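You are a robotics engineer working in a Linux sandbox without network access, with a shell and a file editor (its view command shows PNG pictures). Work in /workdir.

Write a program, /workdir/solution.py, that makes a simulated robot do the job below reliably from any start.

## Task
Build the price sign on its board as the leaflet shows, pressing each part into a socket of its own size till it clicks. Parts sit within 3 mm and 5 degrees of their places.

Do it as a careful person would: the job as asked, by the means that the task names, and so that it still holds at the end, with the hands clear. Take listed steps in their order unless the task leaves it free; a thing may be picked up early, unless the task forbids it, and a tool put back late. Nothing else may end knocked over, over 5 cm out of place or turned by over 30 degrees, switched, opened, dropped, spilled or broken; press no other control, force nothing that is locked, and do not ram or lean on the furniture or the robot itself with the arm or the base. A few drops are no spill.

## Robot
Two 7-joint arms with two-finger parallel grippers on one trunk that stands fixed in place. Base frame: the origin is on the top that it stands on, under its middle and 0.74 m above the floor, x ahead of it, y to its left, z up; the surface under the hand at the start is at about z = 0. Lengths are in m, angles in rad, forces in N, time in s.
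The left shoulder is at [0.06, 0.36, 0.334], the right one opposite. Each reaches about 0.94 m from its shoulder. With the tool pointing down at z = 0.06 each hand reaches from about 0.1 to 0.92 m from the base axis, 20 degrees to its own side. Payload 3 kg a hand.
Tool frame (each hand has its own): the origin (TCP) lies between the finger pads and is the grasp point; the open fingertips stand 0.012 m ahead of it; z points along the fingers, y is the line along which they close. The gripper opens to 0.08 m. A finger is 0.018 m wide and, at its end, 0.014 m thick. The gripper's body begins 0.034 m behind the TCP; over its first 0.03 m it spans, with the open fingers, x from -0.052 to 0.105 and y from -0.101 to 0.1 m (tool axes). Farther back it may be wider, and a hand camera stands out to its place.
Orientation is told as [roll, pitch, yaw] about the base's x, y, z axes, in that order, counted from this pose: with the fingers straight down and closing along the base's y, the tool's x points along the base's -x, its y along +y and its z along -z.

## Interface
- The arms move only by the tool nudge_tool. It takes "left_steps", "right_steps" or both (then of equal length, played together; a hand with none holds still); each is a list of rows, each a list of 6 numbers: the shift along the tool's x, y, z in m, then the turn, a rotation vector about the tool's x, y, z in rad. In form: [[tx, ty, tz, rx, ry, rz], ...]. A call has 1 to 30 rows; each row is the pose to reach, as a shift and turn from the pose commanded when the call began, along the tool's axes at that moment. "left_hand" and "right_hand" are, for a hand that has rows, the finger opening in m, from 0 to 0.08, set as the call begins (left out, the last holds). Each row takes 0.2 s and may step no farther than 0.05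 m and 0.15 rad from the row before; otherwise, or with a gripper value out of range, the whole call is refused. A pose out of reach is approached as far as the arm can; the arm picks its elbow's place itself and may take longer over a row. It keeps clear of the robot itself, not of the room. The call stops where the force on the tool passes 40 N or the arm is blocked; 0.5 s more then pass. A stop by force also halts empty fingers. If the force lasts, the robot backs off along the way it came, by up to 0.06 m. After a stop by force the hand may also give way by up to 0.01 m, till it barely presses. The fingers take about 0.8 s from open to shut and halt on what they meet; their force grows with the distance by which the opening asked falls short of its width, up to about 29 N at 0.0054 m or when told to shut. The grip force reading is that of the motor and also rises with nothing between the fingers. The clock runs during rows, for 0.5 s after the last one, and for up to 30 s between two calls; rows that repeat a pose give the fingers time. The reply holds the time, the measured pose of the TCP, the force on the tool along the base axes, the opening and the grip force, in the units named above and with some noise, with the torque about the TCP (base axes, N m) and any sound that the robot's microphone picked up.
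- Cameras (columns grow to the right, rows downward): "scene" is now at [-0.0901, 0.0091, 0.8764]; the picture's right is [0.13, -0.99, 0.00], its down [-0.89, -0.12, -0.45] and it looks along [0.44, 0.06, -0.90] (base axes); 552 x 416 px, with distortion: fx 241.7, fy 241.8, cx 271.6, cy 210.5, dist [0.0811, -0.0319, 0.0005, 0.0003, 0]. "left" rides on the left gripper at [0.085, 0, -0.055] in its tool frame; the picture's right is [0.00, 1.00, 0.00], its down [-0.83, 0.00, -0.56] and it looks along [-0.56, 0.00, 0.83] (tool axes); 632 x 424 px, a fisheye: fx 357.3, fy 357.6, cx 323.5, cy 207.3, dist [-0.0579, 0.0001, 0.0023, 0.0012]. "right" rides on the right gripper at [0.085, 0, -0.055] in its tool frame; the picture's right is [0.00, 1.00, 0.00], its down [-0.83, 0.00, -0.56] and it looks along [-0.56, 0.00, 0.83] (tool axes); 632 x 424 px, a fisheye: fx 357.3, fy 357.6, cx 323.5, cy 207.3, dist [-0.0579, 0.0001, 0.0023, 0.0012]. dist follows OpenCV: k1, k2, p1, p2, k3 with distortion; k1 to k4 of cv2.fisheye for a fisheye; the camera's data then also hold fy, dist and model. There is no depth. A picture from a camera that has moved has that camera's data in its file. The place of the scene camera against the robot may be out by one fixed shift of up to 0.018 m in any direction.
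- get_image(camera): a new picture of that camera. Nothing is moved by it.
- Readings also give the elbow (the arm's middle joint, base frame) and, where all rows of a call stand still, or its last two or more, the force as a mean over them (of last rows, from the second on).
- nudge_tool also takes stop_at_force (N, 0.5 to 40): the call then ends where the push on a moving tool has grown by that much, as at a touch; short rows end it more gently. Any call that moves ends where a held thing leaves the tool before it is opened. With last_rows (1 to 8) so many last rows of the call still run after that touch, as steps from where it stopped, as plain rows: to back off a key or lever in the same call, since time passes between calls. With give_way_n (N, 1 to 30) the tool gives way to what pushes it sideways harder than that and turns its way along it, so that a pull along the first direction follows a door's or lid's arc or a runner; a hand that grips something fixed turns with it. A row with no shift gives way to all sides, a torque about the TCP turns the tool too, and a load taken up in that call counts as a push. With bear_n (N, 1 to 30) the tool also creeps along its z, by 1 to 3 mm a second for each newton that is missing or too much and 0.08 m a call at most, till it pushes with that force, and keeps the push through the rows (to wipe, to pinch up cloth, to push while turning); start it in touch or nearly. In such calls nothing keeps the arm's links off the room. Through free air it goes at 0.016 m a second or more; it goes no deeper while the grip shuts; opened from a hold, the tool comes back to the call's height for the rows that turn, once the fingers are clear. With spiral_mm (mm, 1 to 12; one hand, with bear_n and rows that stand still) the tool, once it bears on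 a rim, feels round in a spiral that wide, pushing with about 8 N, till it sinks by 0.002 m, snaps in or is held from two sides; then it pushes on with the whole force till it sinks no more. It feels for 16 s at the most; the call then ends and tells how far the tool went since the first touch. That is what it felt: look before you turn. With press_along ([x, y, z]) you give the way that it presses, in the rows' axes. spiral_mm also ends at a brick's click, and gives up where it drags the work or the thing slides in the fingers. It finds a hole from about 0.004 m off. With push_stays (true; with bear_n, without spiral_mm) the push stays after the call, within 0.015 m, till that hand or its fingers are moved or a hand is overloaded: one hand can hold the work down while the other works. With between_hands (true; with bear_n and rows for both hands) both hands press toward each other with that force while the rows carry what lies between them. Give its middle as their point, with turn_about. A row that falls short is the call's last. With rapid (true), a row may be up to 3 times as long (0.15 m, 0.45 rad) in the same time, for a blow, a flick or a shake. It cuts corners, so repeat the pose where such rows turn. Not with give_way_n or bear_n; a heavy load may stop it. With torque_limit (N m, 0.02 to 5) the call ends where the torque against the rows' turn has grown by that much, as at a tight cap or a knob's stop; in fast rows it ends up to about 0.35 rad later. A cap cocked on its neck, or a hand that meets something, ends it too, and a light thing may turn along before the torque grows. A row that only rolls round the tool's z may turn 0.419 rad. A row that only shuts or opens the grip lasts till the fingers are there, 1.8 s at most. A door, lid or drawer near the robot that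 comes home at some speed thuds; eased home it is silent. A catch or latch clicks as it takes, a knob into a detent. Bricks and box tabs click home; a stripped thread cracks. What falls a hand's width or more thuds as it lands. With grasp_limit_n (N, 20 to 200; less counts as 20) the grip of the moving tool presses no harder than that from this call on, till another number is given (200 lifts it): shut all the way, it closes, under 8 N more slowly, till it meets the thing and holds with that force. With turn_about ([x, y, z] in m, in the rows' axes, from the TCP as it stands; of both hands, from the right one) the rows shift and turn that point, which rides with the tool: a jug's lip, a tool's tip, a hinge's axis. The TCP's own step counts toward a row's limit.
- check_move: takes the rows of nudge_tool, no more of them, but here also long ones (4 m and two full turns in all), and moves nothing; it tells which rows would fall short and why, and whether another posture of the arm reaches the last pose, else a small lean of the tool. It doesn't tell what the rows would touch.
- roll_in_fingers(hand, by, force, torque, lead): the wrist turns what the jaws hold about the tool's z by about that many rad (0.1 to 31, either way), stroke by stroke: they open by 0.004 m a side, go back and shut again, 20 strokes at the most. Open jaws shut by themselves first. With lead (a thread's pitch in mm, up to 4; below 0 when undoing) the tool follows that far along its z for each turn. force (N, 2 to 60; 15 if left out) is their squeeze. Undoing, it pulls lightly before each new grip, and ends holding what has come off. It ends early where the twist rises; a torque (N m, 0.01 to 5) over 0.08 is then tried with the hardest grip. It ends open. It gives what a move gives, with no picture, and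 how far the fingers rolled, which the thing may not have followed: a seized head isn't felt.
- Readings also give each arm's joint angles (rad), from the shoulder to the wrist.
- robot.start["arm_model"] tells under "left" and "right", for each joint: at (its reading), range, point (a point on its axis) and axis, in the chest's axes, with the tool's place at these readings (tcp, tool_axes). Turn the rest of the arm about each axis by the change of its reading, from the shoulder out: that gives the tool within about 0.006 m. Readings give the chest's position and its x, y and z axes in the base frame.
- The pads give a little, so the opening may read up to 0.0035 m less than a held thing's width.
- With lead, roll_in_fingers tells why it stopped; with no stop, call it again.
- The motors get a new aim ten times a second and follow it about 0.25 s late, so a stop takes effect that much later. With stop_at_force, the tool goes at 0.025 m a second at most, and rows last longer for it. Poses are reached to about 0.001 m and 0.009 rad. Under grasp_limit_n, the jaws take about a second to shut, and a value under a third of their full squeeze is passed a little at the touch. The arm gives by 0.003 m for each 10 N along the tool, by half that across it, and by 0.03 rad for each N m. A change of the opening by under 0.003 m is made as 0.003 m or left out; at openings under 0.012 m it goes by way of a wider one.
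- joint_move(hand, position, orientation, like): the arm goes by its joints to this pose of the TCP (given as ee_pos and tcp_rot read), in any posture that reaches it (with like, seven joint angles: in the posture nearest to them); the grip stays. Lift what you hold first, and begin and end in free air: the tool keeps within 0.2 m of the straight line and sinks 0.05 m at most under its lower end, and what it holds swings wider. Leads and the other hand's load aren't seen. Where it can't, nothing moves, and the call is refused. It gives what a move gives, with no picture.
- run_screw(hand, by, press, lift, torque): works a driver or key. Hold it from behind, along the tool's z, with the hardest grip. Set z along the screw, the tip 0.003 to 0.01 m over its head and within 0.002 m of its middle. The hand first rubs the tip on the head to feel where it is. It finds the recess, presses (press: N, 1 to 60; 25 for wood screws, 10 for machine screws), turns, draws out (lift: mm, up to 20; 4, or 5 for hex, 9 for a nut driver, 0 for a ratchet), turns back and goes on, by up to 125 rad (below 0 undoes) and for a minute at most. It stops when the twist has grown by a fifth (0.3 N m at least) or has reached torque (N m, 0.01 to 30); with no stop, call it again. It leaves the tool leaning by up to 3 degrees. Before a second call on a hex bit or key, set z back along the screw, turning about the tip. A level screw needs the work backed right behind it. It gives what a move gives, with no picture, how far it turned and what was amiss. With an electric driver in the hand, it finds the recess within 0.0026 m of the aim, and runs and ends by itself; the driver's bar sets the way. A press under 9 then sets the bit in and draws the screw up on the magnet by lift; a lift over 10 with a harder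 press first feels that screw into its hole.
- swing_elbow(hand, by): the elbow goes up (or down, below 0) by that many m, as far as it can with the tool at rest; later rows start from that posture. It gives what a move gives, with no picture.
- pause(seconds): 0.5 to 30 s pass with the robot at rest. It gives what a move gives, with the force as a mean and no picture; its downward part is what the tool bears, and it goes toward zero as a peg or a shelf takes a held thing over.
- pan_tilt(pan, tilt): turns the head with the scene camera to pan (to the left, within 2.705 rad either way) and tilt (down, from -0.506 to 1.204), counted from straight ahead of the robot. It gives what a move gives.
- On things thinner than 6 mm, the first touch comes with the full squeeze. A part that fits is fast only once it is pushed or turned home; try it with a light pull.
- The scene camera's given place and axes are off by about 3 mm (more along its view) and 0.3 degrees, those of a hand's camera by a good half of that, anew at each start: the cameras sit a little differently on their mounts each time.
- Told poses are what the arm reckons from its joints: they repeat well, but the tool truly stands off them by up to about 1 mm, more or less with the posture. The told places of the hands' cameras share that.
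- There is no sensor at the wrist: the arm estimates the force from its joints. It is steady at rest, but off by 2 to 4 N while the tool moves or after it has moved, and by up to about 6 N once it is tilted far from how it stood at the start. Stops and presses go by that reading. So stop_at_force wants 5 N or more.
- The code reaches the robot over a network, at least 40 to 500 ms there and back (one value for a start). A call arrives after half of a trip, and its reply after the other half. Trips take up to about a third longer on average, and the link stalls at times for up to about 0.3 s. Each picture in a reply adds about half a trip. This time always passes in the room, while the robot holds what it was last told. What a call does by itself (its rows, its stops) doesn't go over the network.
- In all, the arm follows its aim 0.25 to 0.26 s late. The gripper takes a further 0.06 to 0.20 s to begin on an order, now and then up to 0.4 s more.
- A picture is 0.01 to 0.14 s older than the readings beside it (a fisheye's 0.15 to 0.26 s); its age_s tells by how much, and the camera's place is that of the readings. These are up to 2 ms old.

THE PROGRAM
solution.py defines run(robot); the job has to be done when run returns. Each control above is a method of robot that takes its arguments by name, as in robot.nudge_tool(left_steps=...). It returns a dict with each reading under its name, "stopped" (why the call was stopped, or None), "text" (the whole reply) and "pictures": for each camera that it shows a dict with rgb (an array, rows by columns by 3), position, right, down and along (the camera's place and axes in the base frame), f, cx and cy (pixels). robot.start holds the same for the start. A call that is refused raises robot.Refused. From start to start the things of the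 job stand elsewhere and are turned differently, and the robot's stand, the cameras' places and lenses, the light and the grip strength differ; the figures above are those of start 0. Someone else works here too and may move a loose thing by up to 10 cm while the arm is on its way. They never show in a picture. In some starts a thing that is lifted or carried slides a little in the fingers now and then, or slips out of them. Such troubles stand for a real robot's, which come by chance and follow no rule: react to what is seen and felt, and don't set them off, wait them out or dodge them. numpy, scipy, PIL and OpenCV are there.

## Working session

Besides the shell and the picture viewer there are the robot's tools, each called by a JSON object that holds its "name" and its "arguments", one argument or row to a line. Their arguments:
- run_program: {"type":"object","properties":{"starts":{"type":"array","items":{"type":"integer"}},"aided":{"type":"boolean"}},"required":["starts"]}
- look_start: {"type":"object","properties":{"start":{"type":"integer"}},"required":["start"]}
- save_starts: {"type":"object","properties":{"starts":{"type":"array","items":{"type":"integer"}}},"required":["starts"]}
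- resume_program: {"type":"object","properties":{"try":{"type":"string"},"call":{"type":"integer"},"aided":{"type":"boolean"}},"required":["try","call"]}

Start 0 reads:
time: 0.0
left_ee_pos: [0.6058, 0.1227, 0.3177]
left_tcp_rot: [0.0, 0.0, 0.0]
left_force: [0.0, 0.0, 0.0]
left_ft_torque: [0.0, 0.0, 0.0]
left_gripper_width: 0.08
left_finger_force: 0.1
left_joint angles: [0.316, 0.154, 0.099, 1.909, -0.017, 1.079, 0.421]
left_elbow: [0.1811, 0.3122, 0.634]
right_ee_pos: [0.5831, -0.3587, 0.3121]
right_tcp_rot: [0.0, 0.0, 0.0]
right_force: [0.0, 0.0, 0.0]
right_ft_torque: [0.0, 0.0, 0.0]
right_gripper_width: 0.08
right_finger_force: 0.1
right_joint angles: [0.002, -0.051, 0.002, 2.183, 0.0, 1.011, 0.002]
right_elbow: [0.1259, -0.3599, 0.654]
chest position: [0.0, 0.0001, 0.3342]
chest axes: [[1.0, 0.0, 0.0], [0.0, 1.0, 0.0], [0.0, 0.0, 1.0]]
head pan, tilt: [0.129, 1.11]
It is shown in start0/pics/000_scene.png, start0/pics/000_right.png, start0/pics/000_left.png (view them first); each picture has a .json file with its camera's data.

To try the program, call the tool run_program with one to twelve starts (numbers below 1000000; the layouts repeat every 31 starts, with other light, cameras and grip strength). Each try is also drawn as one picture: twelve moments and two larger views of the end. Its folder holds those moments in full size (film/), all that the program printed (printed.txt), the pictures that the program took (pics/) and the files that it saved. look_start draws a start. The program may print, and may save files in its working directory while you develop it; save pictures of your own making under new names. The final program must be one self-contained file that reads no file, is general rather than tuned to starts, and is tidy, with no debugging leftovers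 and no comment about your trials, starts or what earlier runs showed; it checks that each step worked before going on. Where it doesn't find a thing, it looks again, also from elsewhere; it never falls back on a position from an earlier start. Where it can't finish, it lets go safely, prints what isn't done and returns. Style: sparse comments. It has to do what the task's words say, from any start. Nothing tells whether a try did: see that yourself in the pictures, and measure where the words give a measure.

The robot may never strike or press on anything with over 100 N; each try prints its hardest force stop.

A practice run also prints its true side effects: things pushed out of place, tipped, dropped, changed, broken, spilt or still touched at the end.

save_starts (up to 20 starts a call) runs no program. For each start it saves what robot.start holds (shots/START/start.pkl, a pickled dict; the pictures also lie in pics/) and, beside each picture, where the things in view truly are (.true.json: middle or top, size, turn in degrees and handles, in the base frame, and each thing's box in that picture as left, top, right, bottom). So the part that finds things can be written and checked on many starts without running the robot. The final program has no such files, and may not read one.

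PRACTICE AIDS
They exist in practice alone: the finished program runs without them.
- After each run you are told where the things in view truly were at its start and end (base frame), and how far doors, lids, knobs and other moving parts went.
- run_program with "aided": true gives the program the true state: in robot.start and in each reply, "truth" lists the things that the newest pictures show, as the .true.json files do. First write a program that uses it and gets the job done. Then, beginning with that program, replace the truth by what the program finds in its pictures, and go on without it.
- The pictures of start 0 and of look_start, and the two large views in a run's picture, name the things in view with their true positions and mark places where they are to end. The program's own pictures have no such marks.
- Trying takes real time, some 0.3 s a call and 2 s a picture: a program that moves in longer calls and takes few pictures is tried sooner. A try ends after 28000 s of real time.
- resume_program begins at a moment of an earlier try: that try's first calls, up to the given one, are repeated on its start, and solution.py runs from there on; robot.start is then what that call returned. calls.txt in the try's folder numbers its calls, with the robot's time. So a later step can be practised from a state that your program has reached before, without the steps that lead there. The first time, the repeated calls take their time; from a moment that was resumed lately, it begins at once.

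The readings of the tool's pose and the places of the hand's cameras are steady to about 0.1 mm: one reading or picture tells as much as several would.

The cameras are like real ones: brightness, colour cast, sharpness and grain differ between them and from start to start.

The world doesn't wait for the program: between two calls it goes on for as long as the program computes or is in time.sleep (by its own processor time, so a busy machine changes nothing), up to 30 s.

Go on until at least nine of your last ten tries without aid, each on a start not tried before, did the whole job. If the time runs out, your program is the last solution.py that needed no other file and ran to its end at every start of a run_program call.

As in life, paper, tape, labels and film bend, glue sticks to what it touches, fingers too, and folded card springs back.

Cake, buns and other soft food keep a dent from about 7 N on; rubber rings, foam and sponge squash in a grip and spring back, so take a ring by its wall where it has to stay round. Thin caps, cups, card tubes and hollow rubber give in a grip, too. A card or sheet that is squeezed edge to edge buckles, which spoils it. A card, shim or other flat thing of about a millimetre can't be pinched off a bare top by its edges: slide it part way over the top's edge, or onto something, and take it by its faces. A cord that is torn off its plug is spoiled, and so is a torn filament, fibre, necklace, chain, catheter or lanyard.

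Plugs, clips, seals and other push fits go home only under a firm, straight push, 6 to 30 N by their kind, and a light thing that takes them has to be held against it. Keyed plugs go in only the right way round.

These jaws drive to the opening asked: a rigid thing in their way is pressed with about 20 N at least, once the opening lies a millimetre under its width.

```bash
cd /workdir; ls -laR . | head -50; for f in start0/pics/*.json; do echo $f; cat $f; echo; done; nproc; free -g; python3 -c "import cv2, scipy, numpy; print(cv2.__version__, scipy.__version__, numpy.__version__)"; pip list 2>/dev/null
```

```text
.:
total 16
drwxr-xr-x  4 agent agent 4096 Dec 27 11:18 .
drwxr-xr-x 22 root  root  4096 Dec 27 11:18 ..
drwxr-xr-x  2 agent agent 4096 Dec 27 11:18 pics
drwxr-xr-x  3 agent agent 4096 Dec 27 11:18 start0

./pics:
total 8
drwxr-xr-x 2 agent agent 4096 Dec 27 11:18 .
drwxr-xr-x 4 agent agent 4096 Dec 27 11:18 ..

./start0:
total 12
drwxr-xr-x 3 agent agent 4096 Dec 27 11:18 .
drwxr-xr-x 4 agent agent 4096 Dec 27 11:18 ..
drwxr-xr-x 2 agent agent 4096 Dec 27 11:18 pics

./start0/pics:
total 1152
drwxr-xr-x 2 agent agent   4096 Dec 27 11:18 .
drwxr-xr-x 3 agent agent   4096 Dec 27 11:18 ..
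-rw-r--r-- 1 agent agent    272 Jan  1  1970 000_left.json
-rw-r--r-- 1 agent agent 381896 Jan  1  1970 000_left.png
-rw-r--r-- 1 agent agent    269 Jan  1  1970 000_right.json
-rw-r--r-- 1 agent agent 401147 Jan  1  1970 000_right.png
-rw-r--r-- 1 agent agent    275 Jan  1  1970 000_scene.json
-rw-r--r-- 1 agent agent 371639 Jan  1  1970 000_scene.png
start0/pics/000_left.json
{"position": [0.5229, 0.1233, 0.3728], "right": [0.0026, 1.0, 0.0002], "down": [0.8282, -0.0022, 0.5603], "along": [0.5603, -0.0012, -0.8282], "f": 357.3, "cx": 323.5, "cy": 207.3, "fy": 357.6, "dist": [-0.0579, 0.0001, 0.0023, 0.0012], "model": "fisheye", "age_s": 0.255}
start0/pics/000_right.json
{"position": [0.496, -0.3584, 0.3678], "right": [0.0008, 1.0, -0.0012], "down": [0.8284, -0.0, 0.5602], "along": [0.5602, -0.0015, -0.8284], "f": 357.3, "cx": 323.5, "cy": 207.3, "fy": 357.6, "dist": [-0.0579, 0.0001, 0.0023, 0.0012], "model": "fisheye", "age_s": 0.19}
start0/pics/000_scene.json
{"position": [-0.0901, 0.0091, 0.8764], "right": [0.1292, -0.9916, 0.0], "down": [-0.888, -0.1157, -0.445], "along": [0.4413, 0.0575, -0.8955], "f": 241.7, "cx": 271.6, "cy": 210.5, "fy": 241.8, "dist": [0.0811, -0.0319, 0.0005, 0.0003, 0], "model": "radial", "age_s": 0.021}
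2
               total        used        free      shared  buff/cache   available
Mem:               3           0           3           0           0           3
Swap:              0           0           0
4.12.0 1.16.1 2.3.5
```

View /workdir/start0/pics/000_scene.png

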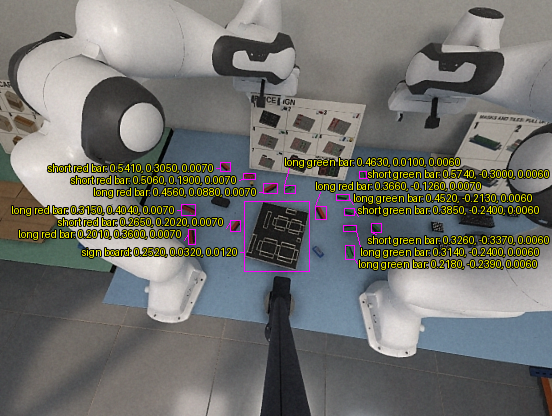

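View /workdir/start0/pics/000_right.png

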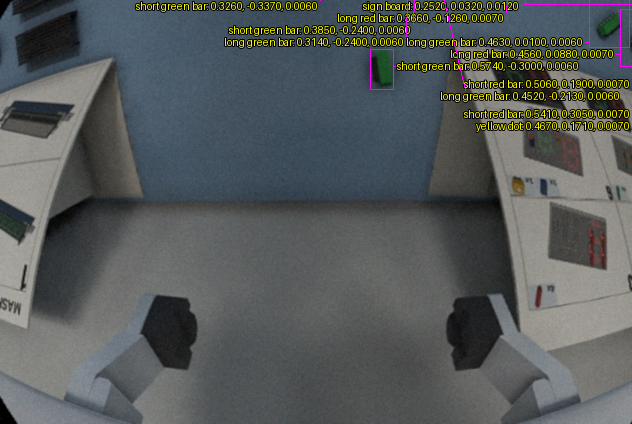

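View /workdir/start0/pics/000_left.png

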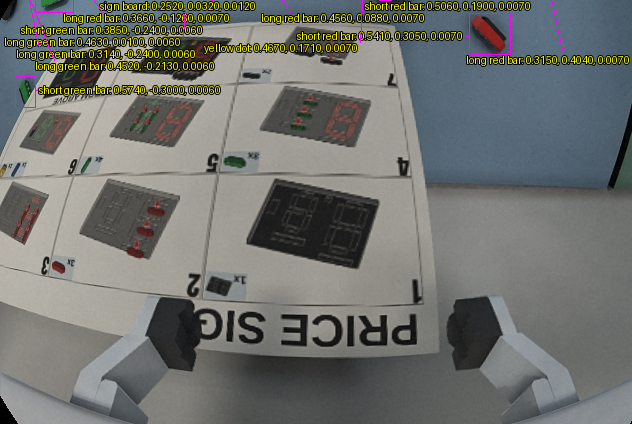

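{"name": "save_starts", "arguments": {
  "starts": [0,1,2,3,4,5,6,7,8,9,10,11,12,13,14,15]
}}

```text
shots/0: start.pkl, pics/000_scene.true.json, pics/000_right.true.json, pics/000_left.true.json
shots/1: start.pkl, pics/000_scene.true.json, pics/000_right.true.json, pics/000_left.true.json
shots/2: start.pkl, pics/000_scene.true.json, pics/000_right.true.json, pics/000_left.true.json
shots/3: start.pkl, pics/000_scene.true.json, pics/000_right.true.json, pics/000_left.true.json
shots/4: start.pkl, pics/000_scene.true.json, pics/000_right.true.json, pics/000_left.true.json
shots/5: start.pkl, pics/000_scene.true.json, pics/000_right.true.json, pics/000_left.true.json
shots/6: start.pkl, pics/000_scene.true.json, pics/000_right.true.json, pics/000_left.true.json
shots/7: start.pkl, pics/000_scene.true.json, pics/000_right.true.json, pics/000_left.true.json
shots/8: start.pkl, pics/000_scene.true.json, pics/000_right.true.json, pics/000_left.true.json
shots/9: start.pkl, pics/000_scene.true.json, pics/000_right.true.json, pics/000_left.true.json
shots/10: start.pkl, pics/000_scene.true.json, pics/000_right.true.json, pics/000_left.true.json
shots/11: start.pkl, pics/000_scene.true.json, pics/000_right.true.json, pics/000_left.true.json
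shots/12: start.pkl, pics/000_scene.true.json, pics/000_right.true.json, pics/000_left.true.json
shots/13: start.pkl, pics/000_scene.true.json, pics/000_right.true.json, pics/000_left.true.json
shots/14: start.pkl, pics/000_scene.true.json, pics/000_right.true.json, pics/000_left.true.json
shots/15: start.pkl, pics/000_scene.true.json, pics/000_right.true.json, pics/000_left.true.json
```

{"name": "look_start", "arguments": {
  "start": 1
}}

```text
time: 0.0
left_ee_pos: [0.5423, 0.1364, 0.2867]
left_tcp_rot: [0.0, 0.002, -0.001]
left_force: [0.0, 0.0, 0.0]
left_ft_torque: [0.0, 0.0, 0.0]
left_gripper_width: 0.0801
left_finger_force: 0.0
left_joint angles: [0.323, 0.003, 0.112, 2.187, 0.0, 0.953, 0.433]
left_elbow: [0.1361, 0.3251, 0.65]
right_ee_pos: [0.5413, -0.3239, 0.2755]
right_tcp_rot: [0.0, 0.0, 0.0]
right_force: [0.0, 0.0, 0.0]
right_ft_torque: [0.0, 0.0, 0.0]
right_gripper_width: 0.0801
right_finger_force: 0.0
right_joint angles: [0.017, -0.124, 0.056, 2.368, 0.009, 0.897, 0.068]
right_elbow: [0.1031, -0.3549, 0.6581]
chest position: [0.0, 0.0, 0.334]
chest axes: [[1.0, 0.0, 0.0], [0.0, 1.0, 0.0], [0.0, 0.0, 1.0]]
head pan, tilt: [-0.079, 1.058]
pictures: runs/002_start1/pics/000_scene.png, runs/002_start1/pics/000_right.png, runs/002_start1/pics/000_left.png
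```

```bash
cd /workdir; cat shots/0/pics/000_scene.true.json; echo; python3 -c "
import pickle
s=pickle.load(open('shots/0/start.pkl','rb'))
for k,v in s.items():
    if k=='pictures':
        for c,p in v.items(): print(c,{a:(b if a!='rgb' else b.shape) for a,b in p.items()})
    else: print(k,v)
"; ls shots/0/pics
```

```text
{"time_s": 0.0, "things": [{"name": "sign board", "centre": [0.252, 0.032, 0.012], "size": [0.24, 0.195, 0.024], "yaw": -8.0, "tilt": 0, "foot_top_z": [0.0, 0.024], "box": [244, 201, 309, 271]}, {"name": "short red bar", "centre": [0.265, 0.202, 0.007], "size": [0.05, 0.014, 0.018], "yaw": 155.0, "tilt": 90, "foot_top_z": [0.0, 0.014], "box": [230, 220, 240, 231]}, {"name": "short red bar", "centre": [0.541, 0.305, 0.007], "size": [0.05, 0.014, 0.018], "yaw": 54.0, "tilt": 90, "foot_top_z": [0.0, 0.014], "box": [220, 162, 230, 171]}, {"name": "short red bar", "centre": [0.506, 0.19, 0.007], "size": [0.05, 0.014, 0.018], "yaw": -88.0, "tilt": 90, "foot_top_z": [0.0, 0.014], "box": [243, 173, 255, 179]}, {"name": "long red bar", "centre": [0.456, 0.088, 0.007], "size": [0.014, 0.064, 0.018], "yaw": -140.0, "tilt": 90, "foot_top_z": [0.0, 0.014], "box": [263, 183, 277, 193]}, {"name": "long red bar", "centre": [0.201, 0.36, 0.007], "size": [0.014, 0.064, 0.018], "yaw": -68.0, "tilt": 90, "foot_top_z": [0.0, 0.014], "box": [188, 229, 195, 244]}, {"name": "long red bar", "centre": [0.366, -0.126, 0.007], "size": [0.014, 0.064, 0.018], "yaw": 118.0, "tilt": 90, "foot_top_z": [0.0, 0.014], "box": [315, 206, 326, 219]}, {"name": "long red bar", "centre": [0.315, 0.404, 0.007], "size": [0.014, 0.064, 0.018], "yaw": -20.0, "tilt": 90, "foot_top_z": [0.0, 0.014], "box": [181, 204, 195, 215]}, {"name": "short green bar", "centre": [0.574, -0.3, 0.006], "size":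 [0.04, 0.012, 0.018], "yaw": -170.0, "tilt": 90, "foot_top_z": [0.0, 0.012], "box": [359, 171, 366, 178]}, {"name": "short green bar", "centre": [0.385, -0.24, 0.006], "size": [0.04, 0.012, 0.018], "yaw": 78.0, "tilt": 90, "foot_top_z": [0.0, 0.012], "box": [344, 208, 354, 215]}, {"name": "short green bar", "centre": [0.326, -0.337, 0.006], "size": [0.04, 0.012, 0.018], "yaw": 44.0, "tilt": 90, "foot_top_z": [0.0, 0.012], "box": [371, 223, 381, 232]}, {"name": "long green bar", "centre": [0.463, 0.01, 0.006], "size": [0.012, 0.05, 0.018], "yaw": 42.0, "tilt": 90, "foot_top_z": [0.0, 0.012], "box": [284, 185, 295, 193]}, {"name": "long green bar", "centre": [0.314, -0.24, 0.006], "size": [0.012, 0.05, 0.018], "yaw": 16.0, "tilt": 90, "foot_top_z": [0.0, 0.012], "box": [343, 225, 356, 231]}, {"name": "long green bar", "centre": [0.218, -0.239, 0.006], "size": [0.012, 0.05, 0.018], "yaw": -70.0, "tilt": 90, "foot_top_z": [0.0, 0.012], "box": [345, 245, 354, 259]}, {"name": "long green bar", "centre": [0.452, -0.213, 0.006], "size": [0.012, 0.05, 0.018], "yaw": 177.0, "tilt": 90, "foot_top_z": [0.0, 0.012], "box": [336, 194, 349, 200]}, {"name": "yellow dot", "centre": [0.467, 0.171, 0.007], "size": [0.014, 0.014, 0.018], "yaw": -159.0, "tilt": 90, "foot_top_z": [0.0, 0.014]}]}
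stopped None
text time: 0.0
left_ee_pos: [0.6058, 0.1227, 0.3177]
left_tcp_rot: [0.0, 0.0, 0.0]
left_force: [0.0, 0.0, 0.0]
left_ft_torque: [0.0, 0.0, 0.0]
left_gripper_width: 0.08
left_finger_force: 0.1
left_joint angles: [0.316, 0.154, 0.099, 1.909, -0.017, 1.079, 0.421]
left_elbow: [0.1811, 0.3122, 0.634]
right_ee_pos: [0.5831, -0.3587, 0.3121]
right_tcp_rot: [0.0, 0.0, 0.0]
right_force: [0.0, 0.0, 0.0]
right_ft_torque: [0.0, 0.0, 0.0]
right_gripper_width: 0.08
right_finger_force: 0.1
right_joint angles: [0.002, -0.051, 0.002, 2.183, 0.0, 1.011, 0.002]
right_elbow: [0.1259, -0.3599, 0.654]
chest position: [0.0, 0.0001, 0.3342]
chest axes: [[1.0, 0.0, 0.0], [0.0, 1.0, 0.0], [0.0, 0.0, 1.0]]
head pan, tilt: [0.129, 1.11]
time 0.0
left_ee_pos [0.6058, 0.1227, 0.3177]
left_tcp_rot [0.0, 0.0, 0.0]
left_force [0.0, 0.0, 0.0]
left_ft_torque [0.0, 0.0, 0.0]
left_gripper_width 0.08
left_finger_force 0.1
left_joint angles [0.316, 0.154, 0.099, 1.909, -0.017, 1.079, 0.421]
left_elbow [0.1811, 0.3122, 0.634]
right_ee_pos [0.5831, -0.3587, 0.3121]
right_tcp_rot [0.0, 0.0, 0.0]
right_force [0.0, 0.0, 0.0]
right_ft_torque [0.0, 0.0, 0.0]
right_gripper_width 0.08
right_finger_force 0.1
right_joint angles [0.002, -0.051, 0.002, 2.183, 0.0, 1.011, 0.002]
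right_elbow [0.1259, -0.3599, 0.654]
chest position [0.0, 0.0001, 0.3342]
chest axes [[1.0, 0.0, 0.0], [0.0, 1.0, 0.0], [0.0, 0.0, 1.0]]
head pan, tilt [0.129, 1.11]
scene {'position': array([-0.0901,  0.0091,  0.8764]), 'right': array([ 0.1292, -0.9916,  0.    ]), 'down': array([-0.888 , -0.1157, -0.445 ]), 'along': array([ 0.4413,  0.0575, -0.8955]), 'f': 241.7, 'cx': 271.6, 'cy': 210.5, 'fy': 241.8, 'dist': array([ 0.0811, -0.0319,  0.0005,  0.0003,  0.    ]), 'model': 'radial', 'age_s': 0.021, 'rgb': (416, 552, 3)}
right {'position': array([ 0.496 , -0.3584,  0.3678]), 'right': array([ 8.0e-04,  1.0e+00, -1.2e-03]), 'down': array([ 0.8284, -0.    ,  0.5602]), 'along': array([ 0.5602, -0.0015, -0.8284]), 'f': 357.3, 'cx': 323.5, 'cy': 207.3, 'fy': 357.6, 'dist': array([-0.0579,  0.0001,  0.0023,  0.0012]), 'model': 'fisheye', 'age_s': 0.19, 'rgb': (424, 632, 3)}
left {'position': array([0.5229, 0.1233, 0.3728]), 'right': array([2.6e-03, 1.0e+00, 2.0e-04]), 'down': array([ 0.8282, -0.0022,  0.5603]), 'along': array([ 0.5603, -0.0012, -0.8282]), 'f': 357.3, 'cx': 323.5, 'cy': 207.3, 'fy': 357.6, 'dist': array([-0.0579,  0.0001,  0.0023,  0.0012]), 'model': 'fisheye', 'age_s': 0.255, 'rgb': (424, 632, 3)}
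arm_model {'left': {'at': [0.31538, 0.15394, 0.09948, 1.90991, -0.01745, 1.07949, 0.42132], 'range': [[-2.86234, 2.86234], [-1.72788, 1.72788], [-2.86234, 2.86234], [0.10472, 3.03687], [-2.86234, 2.86234], [-0.57596, 3.12414], [-3.64774, 2.07694]], 'point': [[0.06, 0.36, 0.0], [0.06, 0.36, 0.0], [0.1061, 0.345, 0.3123], [0.1806, 0.312, 0.2997], [0.5255, 0.1588, 0.191], [0.5255, 0.1588, 0.191], [0.6058, 0.1228, 0.0839]], 'axis': [[0.0, 0.0, -1.0], [0.3102, 0.9507, 0.0], [-0.1457, 0.0476, -0.9882], [0.4019, 0.9156, -0.0152], [-0.8041, 0.3608, 0.4726], [0.4095, 0.9123, 0.0001], [0.0007, -0.0004, 1.0]], 'slides': [False, False, False, False, False, False, False], 'tcp': [0.6057, 0.1229, -0.0161], 'tool_axes': [[-1.0, 0.0005, 0.0007], [0.0005, 1.0, 0.0004], [-0.0007, 0.0004, -1.0]]}, 'right': {'at': [0.0014, -0.05114, 0.00122, 2.18306, -0.0007, 1.01055, 0.00227], 'range': [[-2.86234, 2.86234], [-1.72788, 1.72788], [-2.86234, 2.86234], [0.10472, 3.03687], [-2.86234, 2.86234], [-0.57596, 3.12414], [-3.64774, 2.07694]], 'point': [[0.06, -0.36, 0.0], [0.06, -0.36, 0.0], [0.0439, -0.36, 0.3156], [0.1262, -0.3598, 0.3198], [0.4953, -0.3588, 0.1854], [0.4953, -0.3588, 0.1854], [0.5832, -0.3586, 0.0783]], 'axis': [[0.0, 0.0, 1.0], [-0.0014, 1.0, 0.0], [-0.0511, -0.0001, 0.9987], [-0.0027, 1.0, -0.0001], [0.8467, 0.0022, -0.5321], [-0.0031, 1.0, -0.0007], [-0.0009, -0.0007, -1.0]], 'slides': [False, False, False, False, False, False, False], 'tcp': [0.5831, -0.3587, -0.0217], 'tool_axes': [[-1.0, -0.0008, 0.0009], [-0.0008, 1.0, -0.0007], [-0.0009, -0.0007, -1.0]]}}
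000_left.json
000_left.png
000_left.true.json
000_right.json
000_right.png
000_right.true.json
000_scene.json
000_scene.png
000_scene.true.json
```

View /workdir/runs/002_start1/pics/000_scene.png

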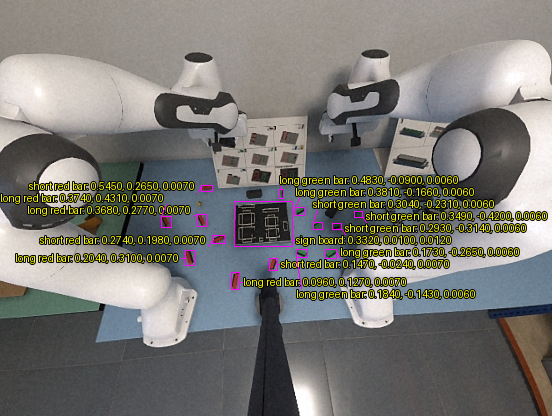

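```bash
cd /workdir; mkdir -p dev; python3 -c "
import pickle,cv2,numpy as np
ims=[]
for i in range(8):
    s=pickle.load(open(f'shots/{i}/start.pkl','rb'))
    im=s['pictures']['scene']['rgb'][80:330,110:450]
    ims.append(cv2.resize(im,None,fx=2.4,fy=2.4,interpolation=cv2.INTER_CUBIC))
for k in range(2):
    a=ims[4*k:4*k+4]
    cv2.imwrite(f'dev/m{k}.png',np.vstack([np.hstack(a[:2]),np.hstack(a[2:])])[:,:,::-1])
import json
for i in range(16):
    t=json.load(open(f'shots/{i}/pics/000_scene.true.json'))['things']
    from collections import Counter
    print(i,[ (x['centre'],x['yaw'],x['size']) for x in t if 'board' in x['name']],dict(Counter((x['name'],x['tilt']) for x in t)))
"
```

```text
0 [([0.252, 0.032, 0.012], -8.0, [0.24, 0.195, 0.024])] {('sign board', 0): 1, ('short red bar', 90): 3, ('long red bar', 90): 4, ('short green bar', 90): 3, ('long green bar', 90): 4, ('yellow dot', 90): 1}
1 [([0.332, 0.01, 0.012], -90.0, [0.24, 0.195, 0.024])] {('sign board', 0): 1, ('short red bar', 90): 3, ('long red bar', 90): 4, ('short green bar', 90): 3, ('long green bar', 90): 4, ('yellow dot', 90): 1}
2 [([0.31, 0.11, 0.012], -90.0, [0.24, 0.195, 0.024])] {('sign board', 0): 1, ('short red bar', 90): 3, ('long red bar', 90): 4, ('short green bar', 90): 3, ('long green bar', 90): 4, ('yellow dot', 90): 1}
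3 [([0.325, 0.0, 0.012], -90.0, [0.24, 0.195, 0.024])] {('sign board', 0): 1, ('short red bar', 90): 3, ('long red bar', 90): 4, ('short green bar', 90): 3, ('long green bar', 90): 4, ('yellow dot', 90): 1}
4 [([0.295, 0.003, 0.012], -90.0, [0.24, 0.195, 0.024])] {('sign board', 0): 1, ('short red bar', 90): 3, ('long red bar', 90): 4, ('short green bar', 90): 3, ('long green bar', 90): 4, ('yellow dot', 90): 1}
5 [([0.325, 0.0, 0.012], -90.0, [0.24, 0.195, 0.024])] {('sign board', 0): 1, ('short red bar', 90): 3, ('long red bar', 90): 4, ('short green bar', 90): 2, ('long green bar', 90): 4, ('yellow dot', 90): 1, ('blue driver', 0): 1}
6 [([0.331, 0.024, 0.012], -91.0, [0.24, 0.195, 0.024])] {('sign board', 0): 1, ('short red bar', 90): 3, ('long red bar', 90): 4, ('short green bar', 90): 3, ('long green bar', 90): 4, ('yellow dot', 90): 1}
7 [([0.316, -0.11, 0.012], -87.0, [0.24, 0.195, 0.024])] {('sign board', 0): 1, ('short red bar', 90): 3, ('long red bar', 90): 4, ('short green bar', 90): 3, ('long green bar', 90): 4, ('yellow dot', 90): 1}
8 [([0.325, 0.0, 0.012], -90.0, [0.24, 0.195, 0.024])] {('sign board', 0): 1, ('short red bar', 90): 3, ('long red bar', 90): 4, ('short green bar', 90): 3, ('long green bar', 90): 4, ('yellow dot', 90): 1}
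9 [([0.21, 0.135, 0.012], -76.0, [0.24, 0.195, 0.024])] {('sign board', 0): 1, ('short red bar', 90): 3, ('long red bar', 90): 4, ('short green bar', 90): 3, ('long green bar', 90): 4, ('yellow dot', 90): 1}
10 [([0.325, 0.2, 0.012], -90.0, [0.24, 0.195, 0.024])] {('sign board', 0): 1, ('short red bar', 90): 3, ('long red bar', 90): 4, ('short green bar', 90): 3, ('long green bar', 90): 4, ('yellow dot', 90): 1}
11 [([0.322, 0.408, 0.012], -89.0, [0.24, 0.195, 0.024])] {('sign board', 0): 1, ('short red bar', 90): 3, ('long red bar', 90): 3, ('short green bar', 90): 3, ('long green bar', 90): 4, ('yellow dot', 90): 1, ('blue driver', 0): 1}
12 [([0.123, 0.677, 0.012], -16.0, [0.24, 0.195, 0.024])] {('sign board', 0): 1, ('short red bar', 90): 3, ('long red bar', 90): 4, ('short green bar', 90): 3, ('long green bar', 90): 4, ('yellow dot', 90): 1}
13 [([0.325, 0.0, 0.012], -90.0, [0.24, 0.195, 0.024])] {('sign board', 0): 1, ('short red bar', 90): 3, ('long red bar', 90): 4, ('short green bar', 90): 3, ('long green bar', 90): 4, ('yellow dot', 90): 1}
14 [([0.255, -0.011, 0.012], -93.0, [0.24, 0.195, 0.024])] {('sign board', 0): 1, ('short red bar', 90): 3, ('long red bar', 90): 4, ('short green bar', 90): 3, ('long green bar', 90): 4, ('yellow dot', 90): 1}
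15 [([0.325, 0.1, 0.012], -90.0, [0.24, 0.195, 0.024])] {('sign board', 0): 1, ('short red bar', 90): 3, ('long red bar', 90): 4, ('short green bar', 90): 3, ('long green bar', 90): 4, ('yellow dot', 90): 1}
```

View /workdir/dev/m0.png

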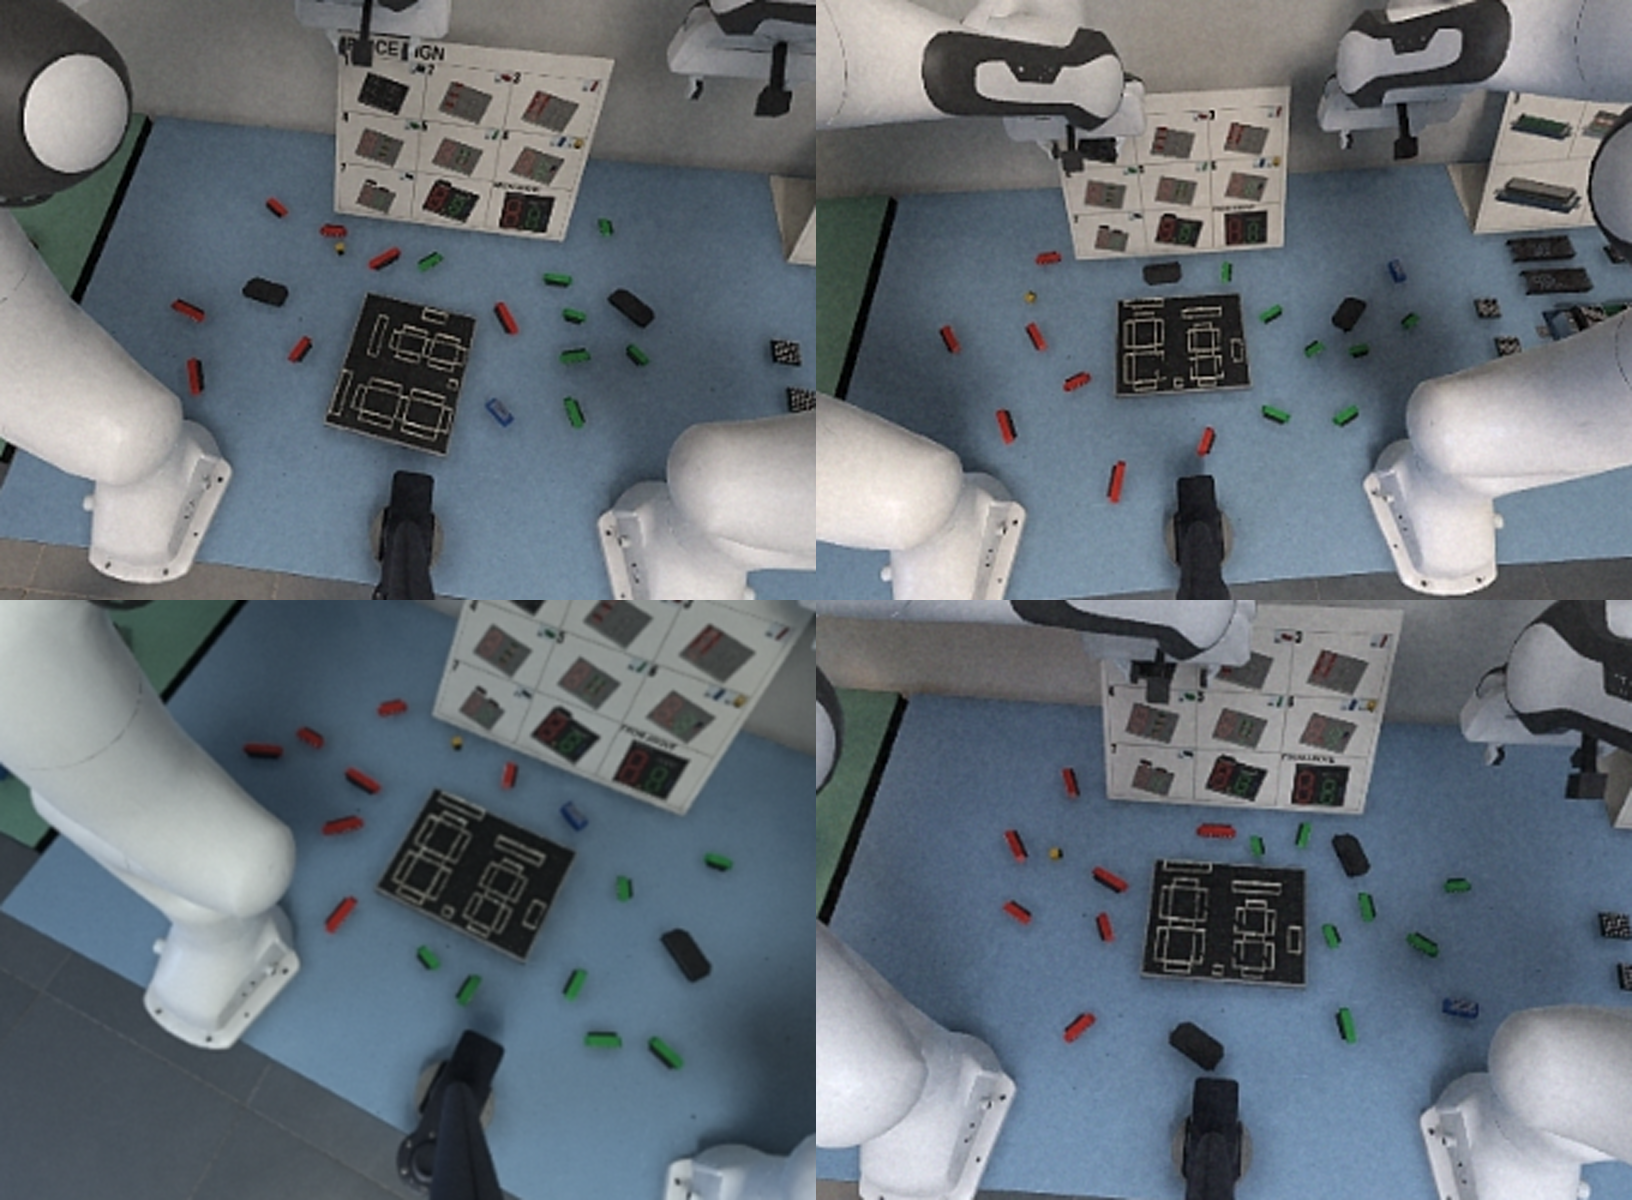

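View /workdir/dev/m1.png

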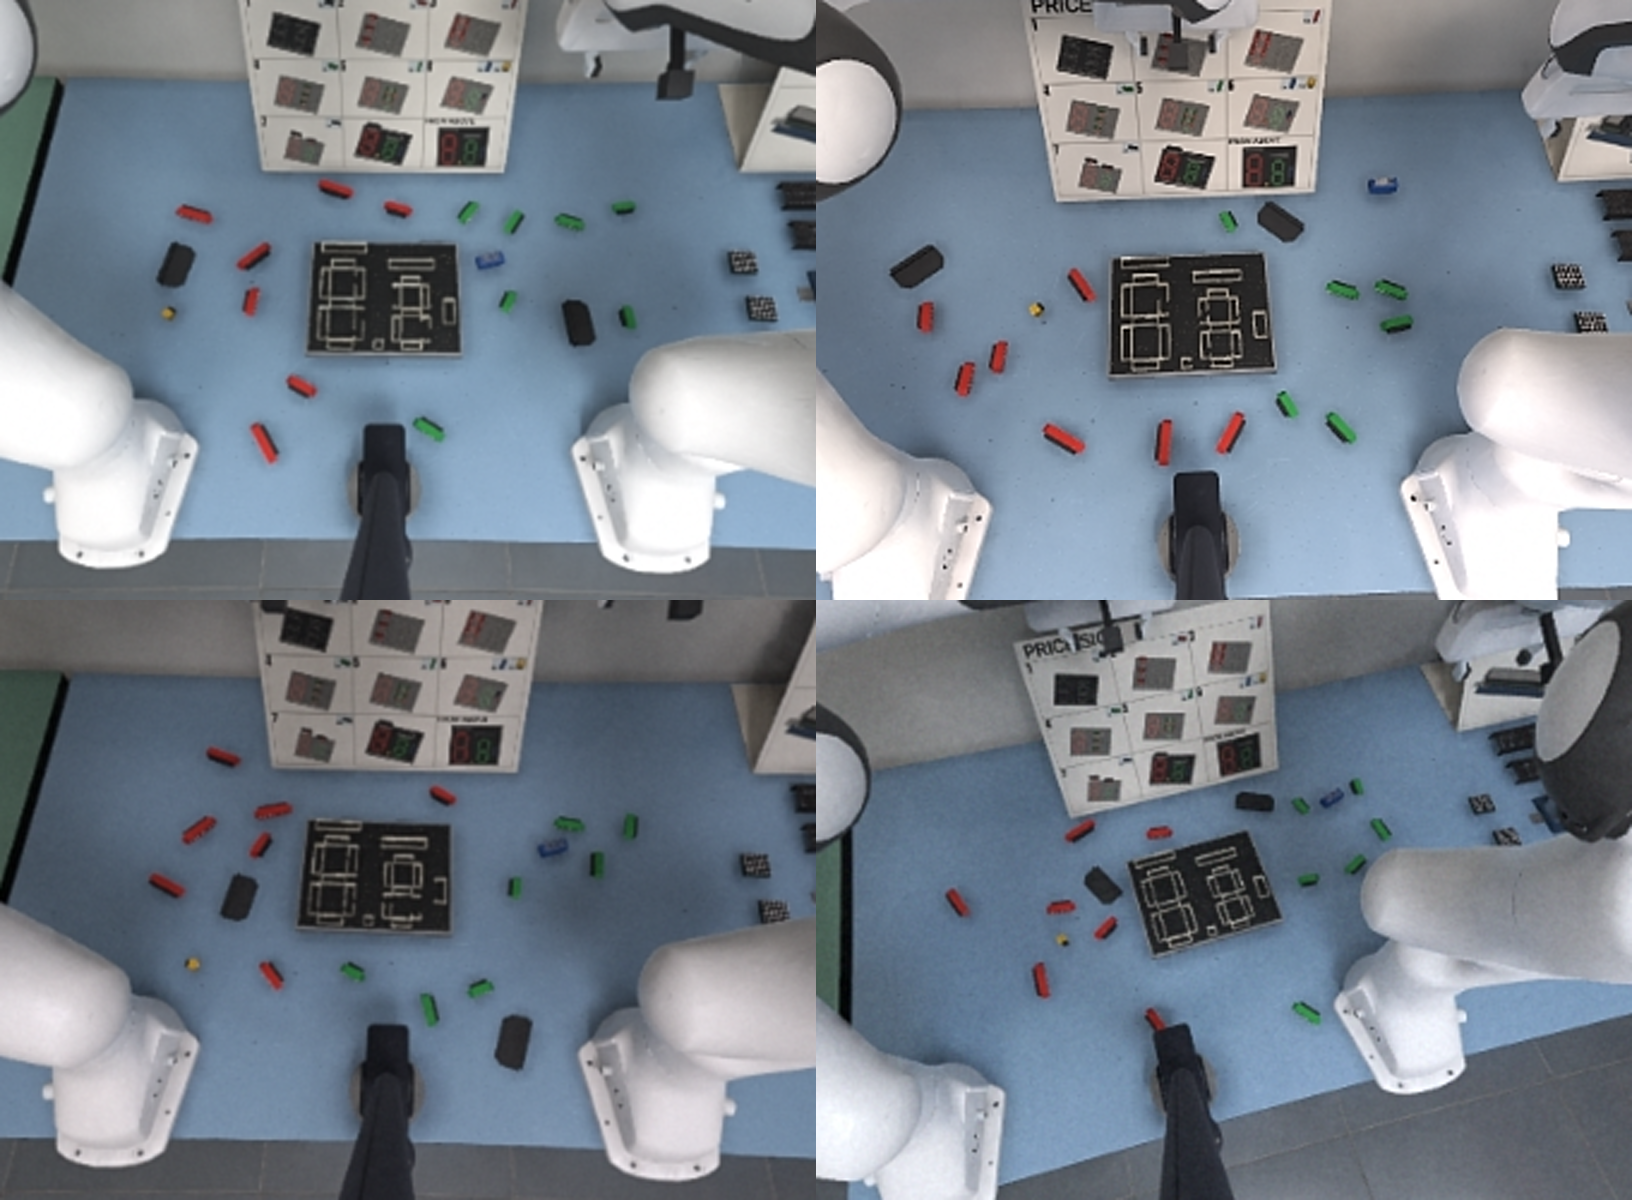

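{"name": "save_starts", "arguments": {
  "starts": [16,17,18,19,20,21,22,23,24,25,26,27,28,29,30]
}}

```text
shots/16: start.pkl, pics/000_scene.true.json, pics/000_right.true.json, pics/000_left.true.json
shots/17: start.pkl, pics/000_scene.true.json, pics/000_right.true.json, pics/000_left.true.json
shots/18: start.pkl, pics/000_scene.true.json, pics/000_right.true.json, pics/000_left.true.json
shots/19: start.pkl, pics/000_scene.true.json, pics/000_right.true.json, pics/000_left.true.json
shots/20: start.pkl, pics/000_scene.true.json, pics/000_right.true.json, pics/000_left.true.json
shots/21: start.pkl, pics/000_scene.true.json, pics/000_right.true.json, pics/000_left.true.json
shots/22: start.pkl, pics/000_scene.true.json, pics/000_right.true.json, pics/000_left.true.json
shots/23: start.pkl, pics/000_scene.true.json, pics/000_right.true.json, pics/000_left.true.json
shots/24: start.pkl, pics/000_scene.true.json, pics/000_right.true.json, pics/000_left.true.json
shots/25: start.pkl, pics/000_scene.true.json, pics/000_right.true.json, pics/000_left.true.json
shots/26: start.pkl, pics/000_scene.true.json, pics/000_right.true.json, pics/000_left.true.json
shots/27: start.pkl, pics/000_scene.true.json, pics/000_right.true.json, pics/000_left.true.json
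shots/28: start.pkl, pics/000_scene.true.json, pics/000_right.true.json, pics/000_left.true.json
shots/29: start.pkl, pics/000_scene.true.json, pics/000_right.true.json, pics/000_left.true.json
shots/30: start.pkl, pics/000_scene.true.json, pics/000_right.true.json, pics/000_left.true.json
```

```bash
cd /workdir; python3 -c "
import pickle,cv2,numpy as np,json
from collections import Counter
ims=[]
for i in range(31):
    s=pickle.load(open(f'shots/{i}/start.pkl','rb'))
    im=s['pictures']['scene']['rgb'].copy()
    cv2.putText(im,str(i),(5,25),0,0.9,(255,255,0),2)
    ims.append(im)
    t=json.load(open(f'shots/{i}/pics/000_scene.true.json'))['things']
    P=np.array([x['centre'] for x in t])
    print(i,[ (x['centre'][:2],x['yaw']) for x in t if 'board' in x['name']],P.min(0)[:2],P.max(0)[:2],s['left_ee_pos'],s['right_ee_pos'],s['head pan, tilt'],[ (x['name'],x['tilt'],x['size']) for x in t if 'bar' not in x['name'] and 'board' not in x['name']], set(x['tilt'] for x in t if 'bar' in x['name']))
ims.append(ims[0]*0);ims+=[ims[-1]]*4
for k in range(3):
    a=ims[8+9*k:17+9*k]
    cv2.imwrite(f'dev/m{k}.png',np.vstack([np.hstack(a[:3]),np.hstack(a[3:6]),np.hstack(a[6:])])[:,:,::-1])
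"
```

```text
0 [([0.252, 0.032], -8.0)] [ 0.201 -0.337] [0.574 0.404] [0.6058, 0.1227, 0.3177] [0.5831, -0.3587, 0.3121] [0.129, 1.11] [('yellow dot', 90, [0.014, 0.014, 0.018])] {90}
1 [([0.332, 0.01], -90.0)] [ 0.096 -0.42 ] [0.545 0.431] [0.5423, 0.1364, 0.2867] [0.5413, -0.3239, 0.2755] [-0.079, 1.058] [('yellow dot', 90, [0.014, 0.014, 0.018])] {90}
2 [([0.31, 0.11], -90.0)] [ 0.145 -0.217] [0.515 0.499] [0.5602, 0.3706, 0.2817] [0.5713, -0.1711, 0.3267] [0.497, 1.201] [('yellow dot', 90, [0.014, 0.014, 0.018])] {90}
3 [([0.325, 0.0], -90.0)] [ 0.15  -0.349] [0.562 0.34 ] [0.5406, 0.0948, 0.2757] [0.4222, -0.3353, 0.2988] [0.072, 1.122] [('yellow dot', 90, [0.014, 0.014, 0.018])] {90}
4 [([0.295, 0.003], -90.0)] [ 0.068 -0.398] [0.497 0.338] [0.6347, 0.1164, 0.3227] [0.4403, -0.2839, 0.3427] [0.012, 1.173] [('yellow dot', 90, [0.014, 0.014, 0.018])] {90}
5 [([0.325, 0.0], -90.0)] [ 0.135 -0.319] [0.539 0.389] [0.5968, 0.0009, 0.2569] [0.4486, -0.5001, 0.2418] [-0.042, 1.133] [('yellow dot', 90, [0.014, 0.014, 0.018]), ('blue driver', 0, [0.018, 0.044, 0.02])] {90}
6 [([0.331, 0.024], -91.0)] [ 0.119 -0.388] [0.553 0.354] [0.545, 0.1269, 0.343] [0.5423, -0.297, 0.3406] [0.028, 1.168] [('yellow dot', 90, [0.014, 0.014, 0.018])] {90}
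7 [([0.316, -0.11], -87.0)] [ 0.063 -0.468] [0.496 0.314] [0.5961, -0.0429, 0.3209] [0.4144, -0.5587, 0.3086] [-0.251, 1.152] [('yellow dot', 90, [0.014, 0.014, 0.018])] {90}
8 [([0.325, 0.0], -90.0)] [ 0.1   -0.302] [0.545 0.391] [0.6494, 0.1497, 0.3421] [0.586, -0.3255, 0.306] [0.023, 1.138] [('yellow dot', 90, [0.014, 0.014, 0.018])] {90}
9 [([0.21, 0.135], -76.0)] [ 0.208 -0.266] [0.558 0.532] [0.6176, 0.1816, 0.2929] [0.5605, -0.247, 0.3281] [0.206, 1.148] [('yellow dot', 90, [0.014, 0.014, 0.018])] {90}
10 [([0.325, 0.2], -90.0)] [ 0.094 -0.214] [0.51  0.512] [0.4642, 0.2645, 0.2942] [0.578, -0.1336, 0.2624] [0.295, 1.072] [('yellow dot', 90, [0.014, 0.014, 0.018])] {90}
11 [([0.322, 0.408], -89.0)] [0.174 0.052] [0.503 0.75 ] [0.4552, 0.5021, 0.2849] [0.4842, 0.0313, 0.3281] [0.721, 1.131] [('yellow dot', 90, [0.014, 0.014, 0.018]), ('blue driver', 0, [0.018, 0.044, 0.02])] {90}
12 [([0.123, 0.677], -16.0)] [0.099 0.425] [0.476 1.12 ] [0.0685, 0.7801, 0.2995] [0.5523, 0.093, 0.3117] [1.279, 1.052] [('yellow dot', 90, [0.014, 0.014, 0.018])] {90}
13 [([0.325, 0.0], -90.0)] [ 0.173 -0.423] [0.539 0.432] [0.5639, 0.0404, 0.316] [0.498, -0.3379, 0.3244] [-0.024, 1.089] [('yellow dot', 90, [0.014, 0.014, 0.018])] {90}
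14 [([0.255, -0.011], -93.0)] [ 0.108 -0.404] [0.537 0.322] [0.6144, 0.0827, 0.2952] [0.4546, -0.3236, 0.2579] [-0.037, 1.084] [('yellow dot', 90, [0.014, 0.014, 0.018])] {90}
15 [([0.325, 0.1], -90.0)] [ 0.096 -0.261] [0.569 0.469] [0.6175, 0.2388, 0.3107] [0.4837, -0.282, 0.2773] [0.209, 1.117] [('yellow dot', 90, [0.014, 0.014, 0.018])] {90}
16 [([0.325, 0.15], -90.0)] [ 0.165 -0.289] [0.495 0.55 ] [0.5291, 0.397, 0.2916] [0.5237, -0.1771, 0.3145] [0.258, 1.145] [('yellow dot', 90, [0.014, 0.014, 0.018])] {90}
17 [([0.276, 0.067], -178.0)] [ 0.117 -0.3  ] [0.505 0.463] [0.5582, 0.1954, 0.3434] [0.5283, -0.28, 0.3489] [0.236, 1.162] [('yellow dot', 90, [0.014, 0.014, 0.018])] {90}
18 [([0.325, 0.1], -90.0)] [ 0.122 -0.224] [0.5   0.518] [0.4871, 0.2703, 0.2603] [0.5148, -0.2047, 0.2987] [0.307, 1.161] [('yellow dot', 90, [0.014, 0.014, 0.018])] {90}
19 [([0.252, 0.087], -96.0)] [ 0.173 -0.331] [0.552 0.426] [0.6457, 0.1853, 0.2553] [0.516, -0.3057, 0.3505] [0.182, 1.019] [('yellow dot', 90, [0.014, 0.014, 0.018])] {90}
20 [([0.274, 0.004], -157.0)] [ 0.105 -0.344] [0.495 0.423] [0.6091, 0.1213, 0.2499] [0.5261, -0.4009, 0.3352] [-0.016, 1.101] [('blue driver', 0, [0.018, 0.044, 0.02])] {90}
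21 [([0.395, 0.046], -88.0)] [ 0.149 -0.404] [0.558 0.392] [0.5671, 0.1825, 0.3404] [0.5244, -0.2689, 0.3194] [-0.084, 1.112] [('yellow dot', 90, [0.014, 0.014, 0.018])] {90}
22 [([0.372, 0.336], 4.0)] [ 0.098 -0.126] [0.539 0.69 ] [0.0689, 0.7799, 0.2627] [0.5468, 0.0328, 0.2769] [0.522, 1.11] [('yellow dot', 90, [0.014, 0.014, 0.018])] {90}
23 [([0.325, 0.0], -90.0)] [ 0.154 -0.396] [0.488 0.409] [0.51, 0.1767, 0.272] [0.563, -0.2346, 0.3097] [-0.028, 1.14] [('yellow dot', 90, [0.014, 0.014, 0.018])] {90}
24 [([0.285, -0.074], 2.0)] [ 0.134 -0.525] [0.541 0.346] [0.6031, 0.1004, 0.3395] [0.4984, -0.4583, 0.2564] [-0.11, 1.127] [('yellow dot', 90, [0.014, 0.014, 0.018])] {90}
25 [([0.324, 0.111], -90.0)] [ 0.09  -0.252] [0.549 0.516] [0.5, 0.1769, 0.3207] [0.5098, -0.2857, 0.3133] [0.126, 1.098] [('blue driver', 0, [0.018, 0.044, 0.02])] {90}
26 [([0.216, 0.003], 17.0)] [ 0.038 -0.411] [0.424 0.495] [0.5406, 0.2369, 0.2916] [0.5277, -0.2651, 0.262] [0.162, 1.182] [('yellow dot', 90, [0.014, 0.014, 0.018])] {90}
27 [([0.294, 0.075], -90.0)] [ 0.175 -0.272] [0.508 0.437] [0.6425, 0.2505, 0.3095] [0.536, -0.1619, 0.2818] [0.059, 1.119] [('yellow dot', 90, [0.014, 0.014, 0.018])] {90}
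28 [([0.325, 0.2], -90.0)] [ 0.178 -0.173] [0.48  0.583] [0.4566, 0.3829, 0.3353] [0.6753, -0.1685, 0.3214] [0.454, 1.107] [('yellow dot', 90, [0.014, 0.014, 0.018]), ('blue driver', 0, [0.018, 0.044, 0.02])] {90}
29 [([0.325, 0.0], -90.0)] [ 0.125 -0.341] [0.493 0.425] [0.5492, 0.1093, 0.2608] [0.4292, -0.3111, 0.2735] [0.007, 1.136] [('yellow dot', 90, [0.014, 0.014, 0.018])] {90}
30 [([0.325, 0.1], -90.0)] [ 0.155 -0.264] [0.462 0.499] [0.55, 0.2854, 0.2649] [0.5908, -0.2814, 0.2619] [0.187, 1.124] [('yellow dot', 90, [0.014, 0.014, 0.018])] {90}
```

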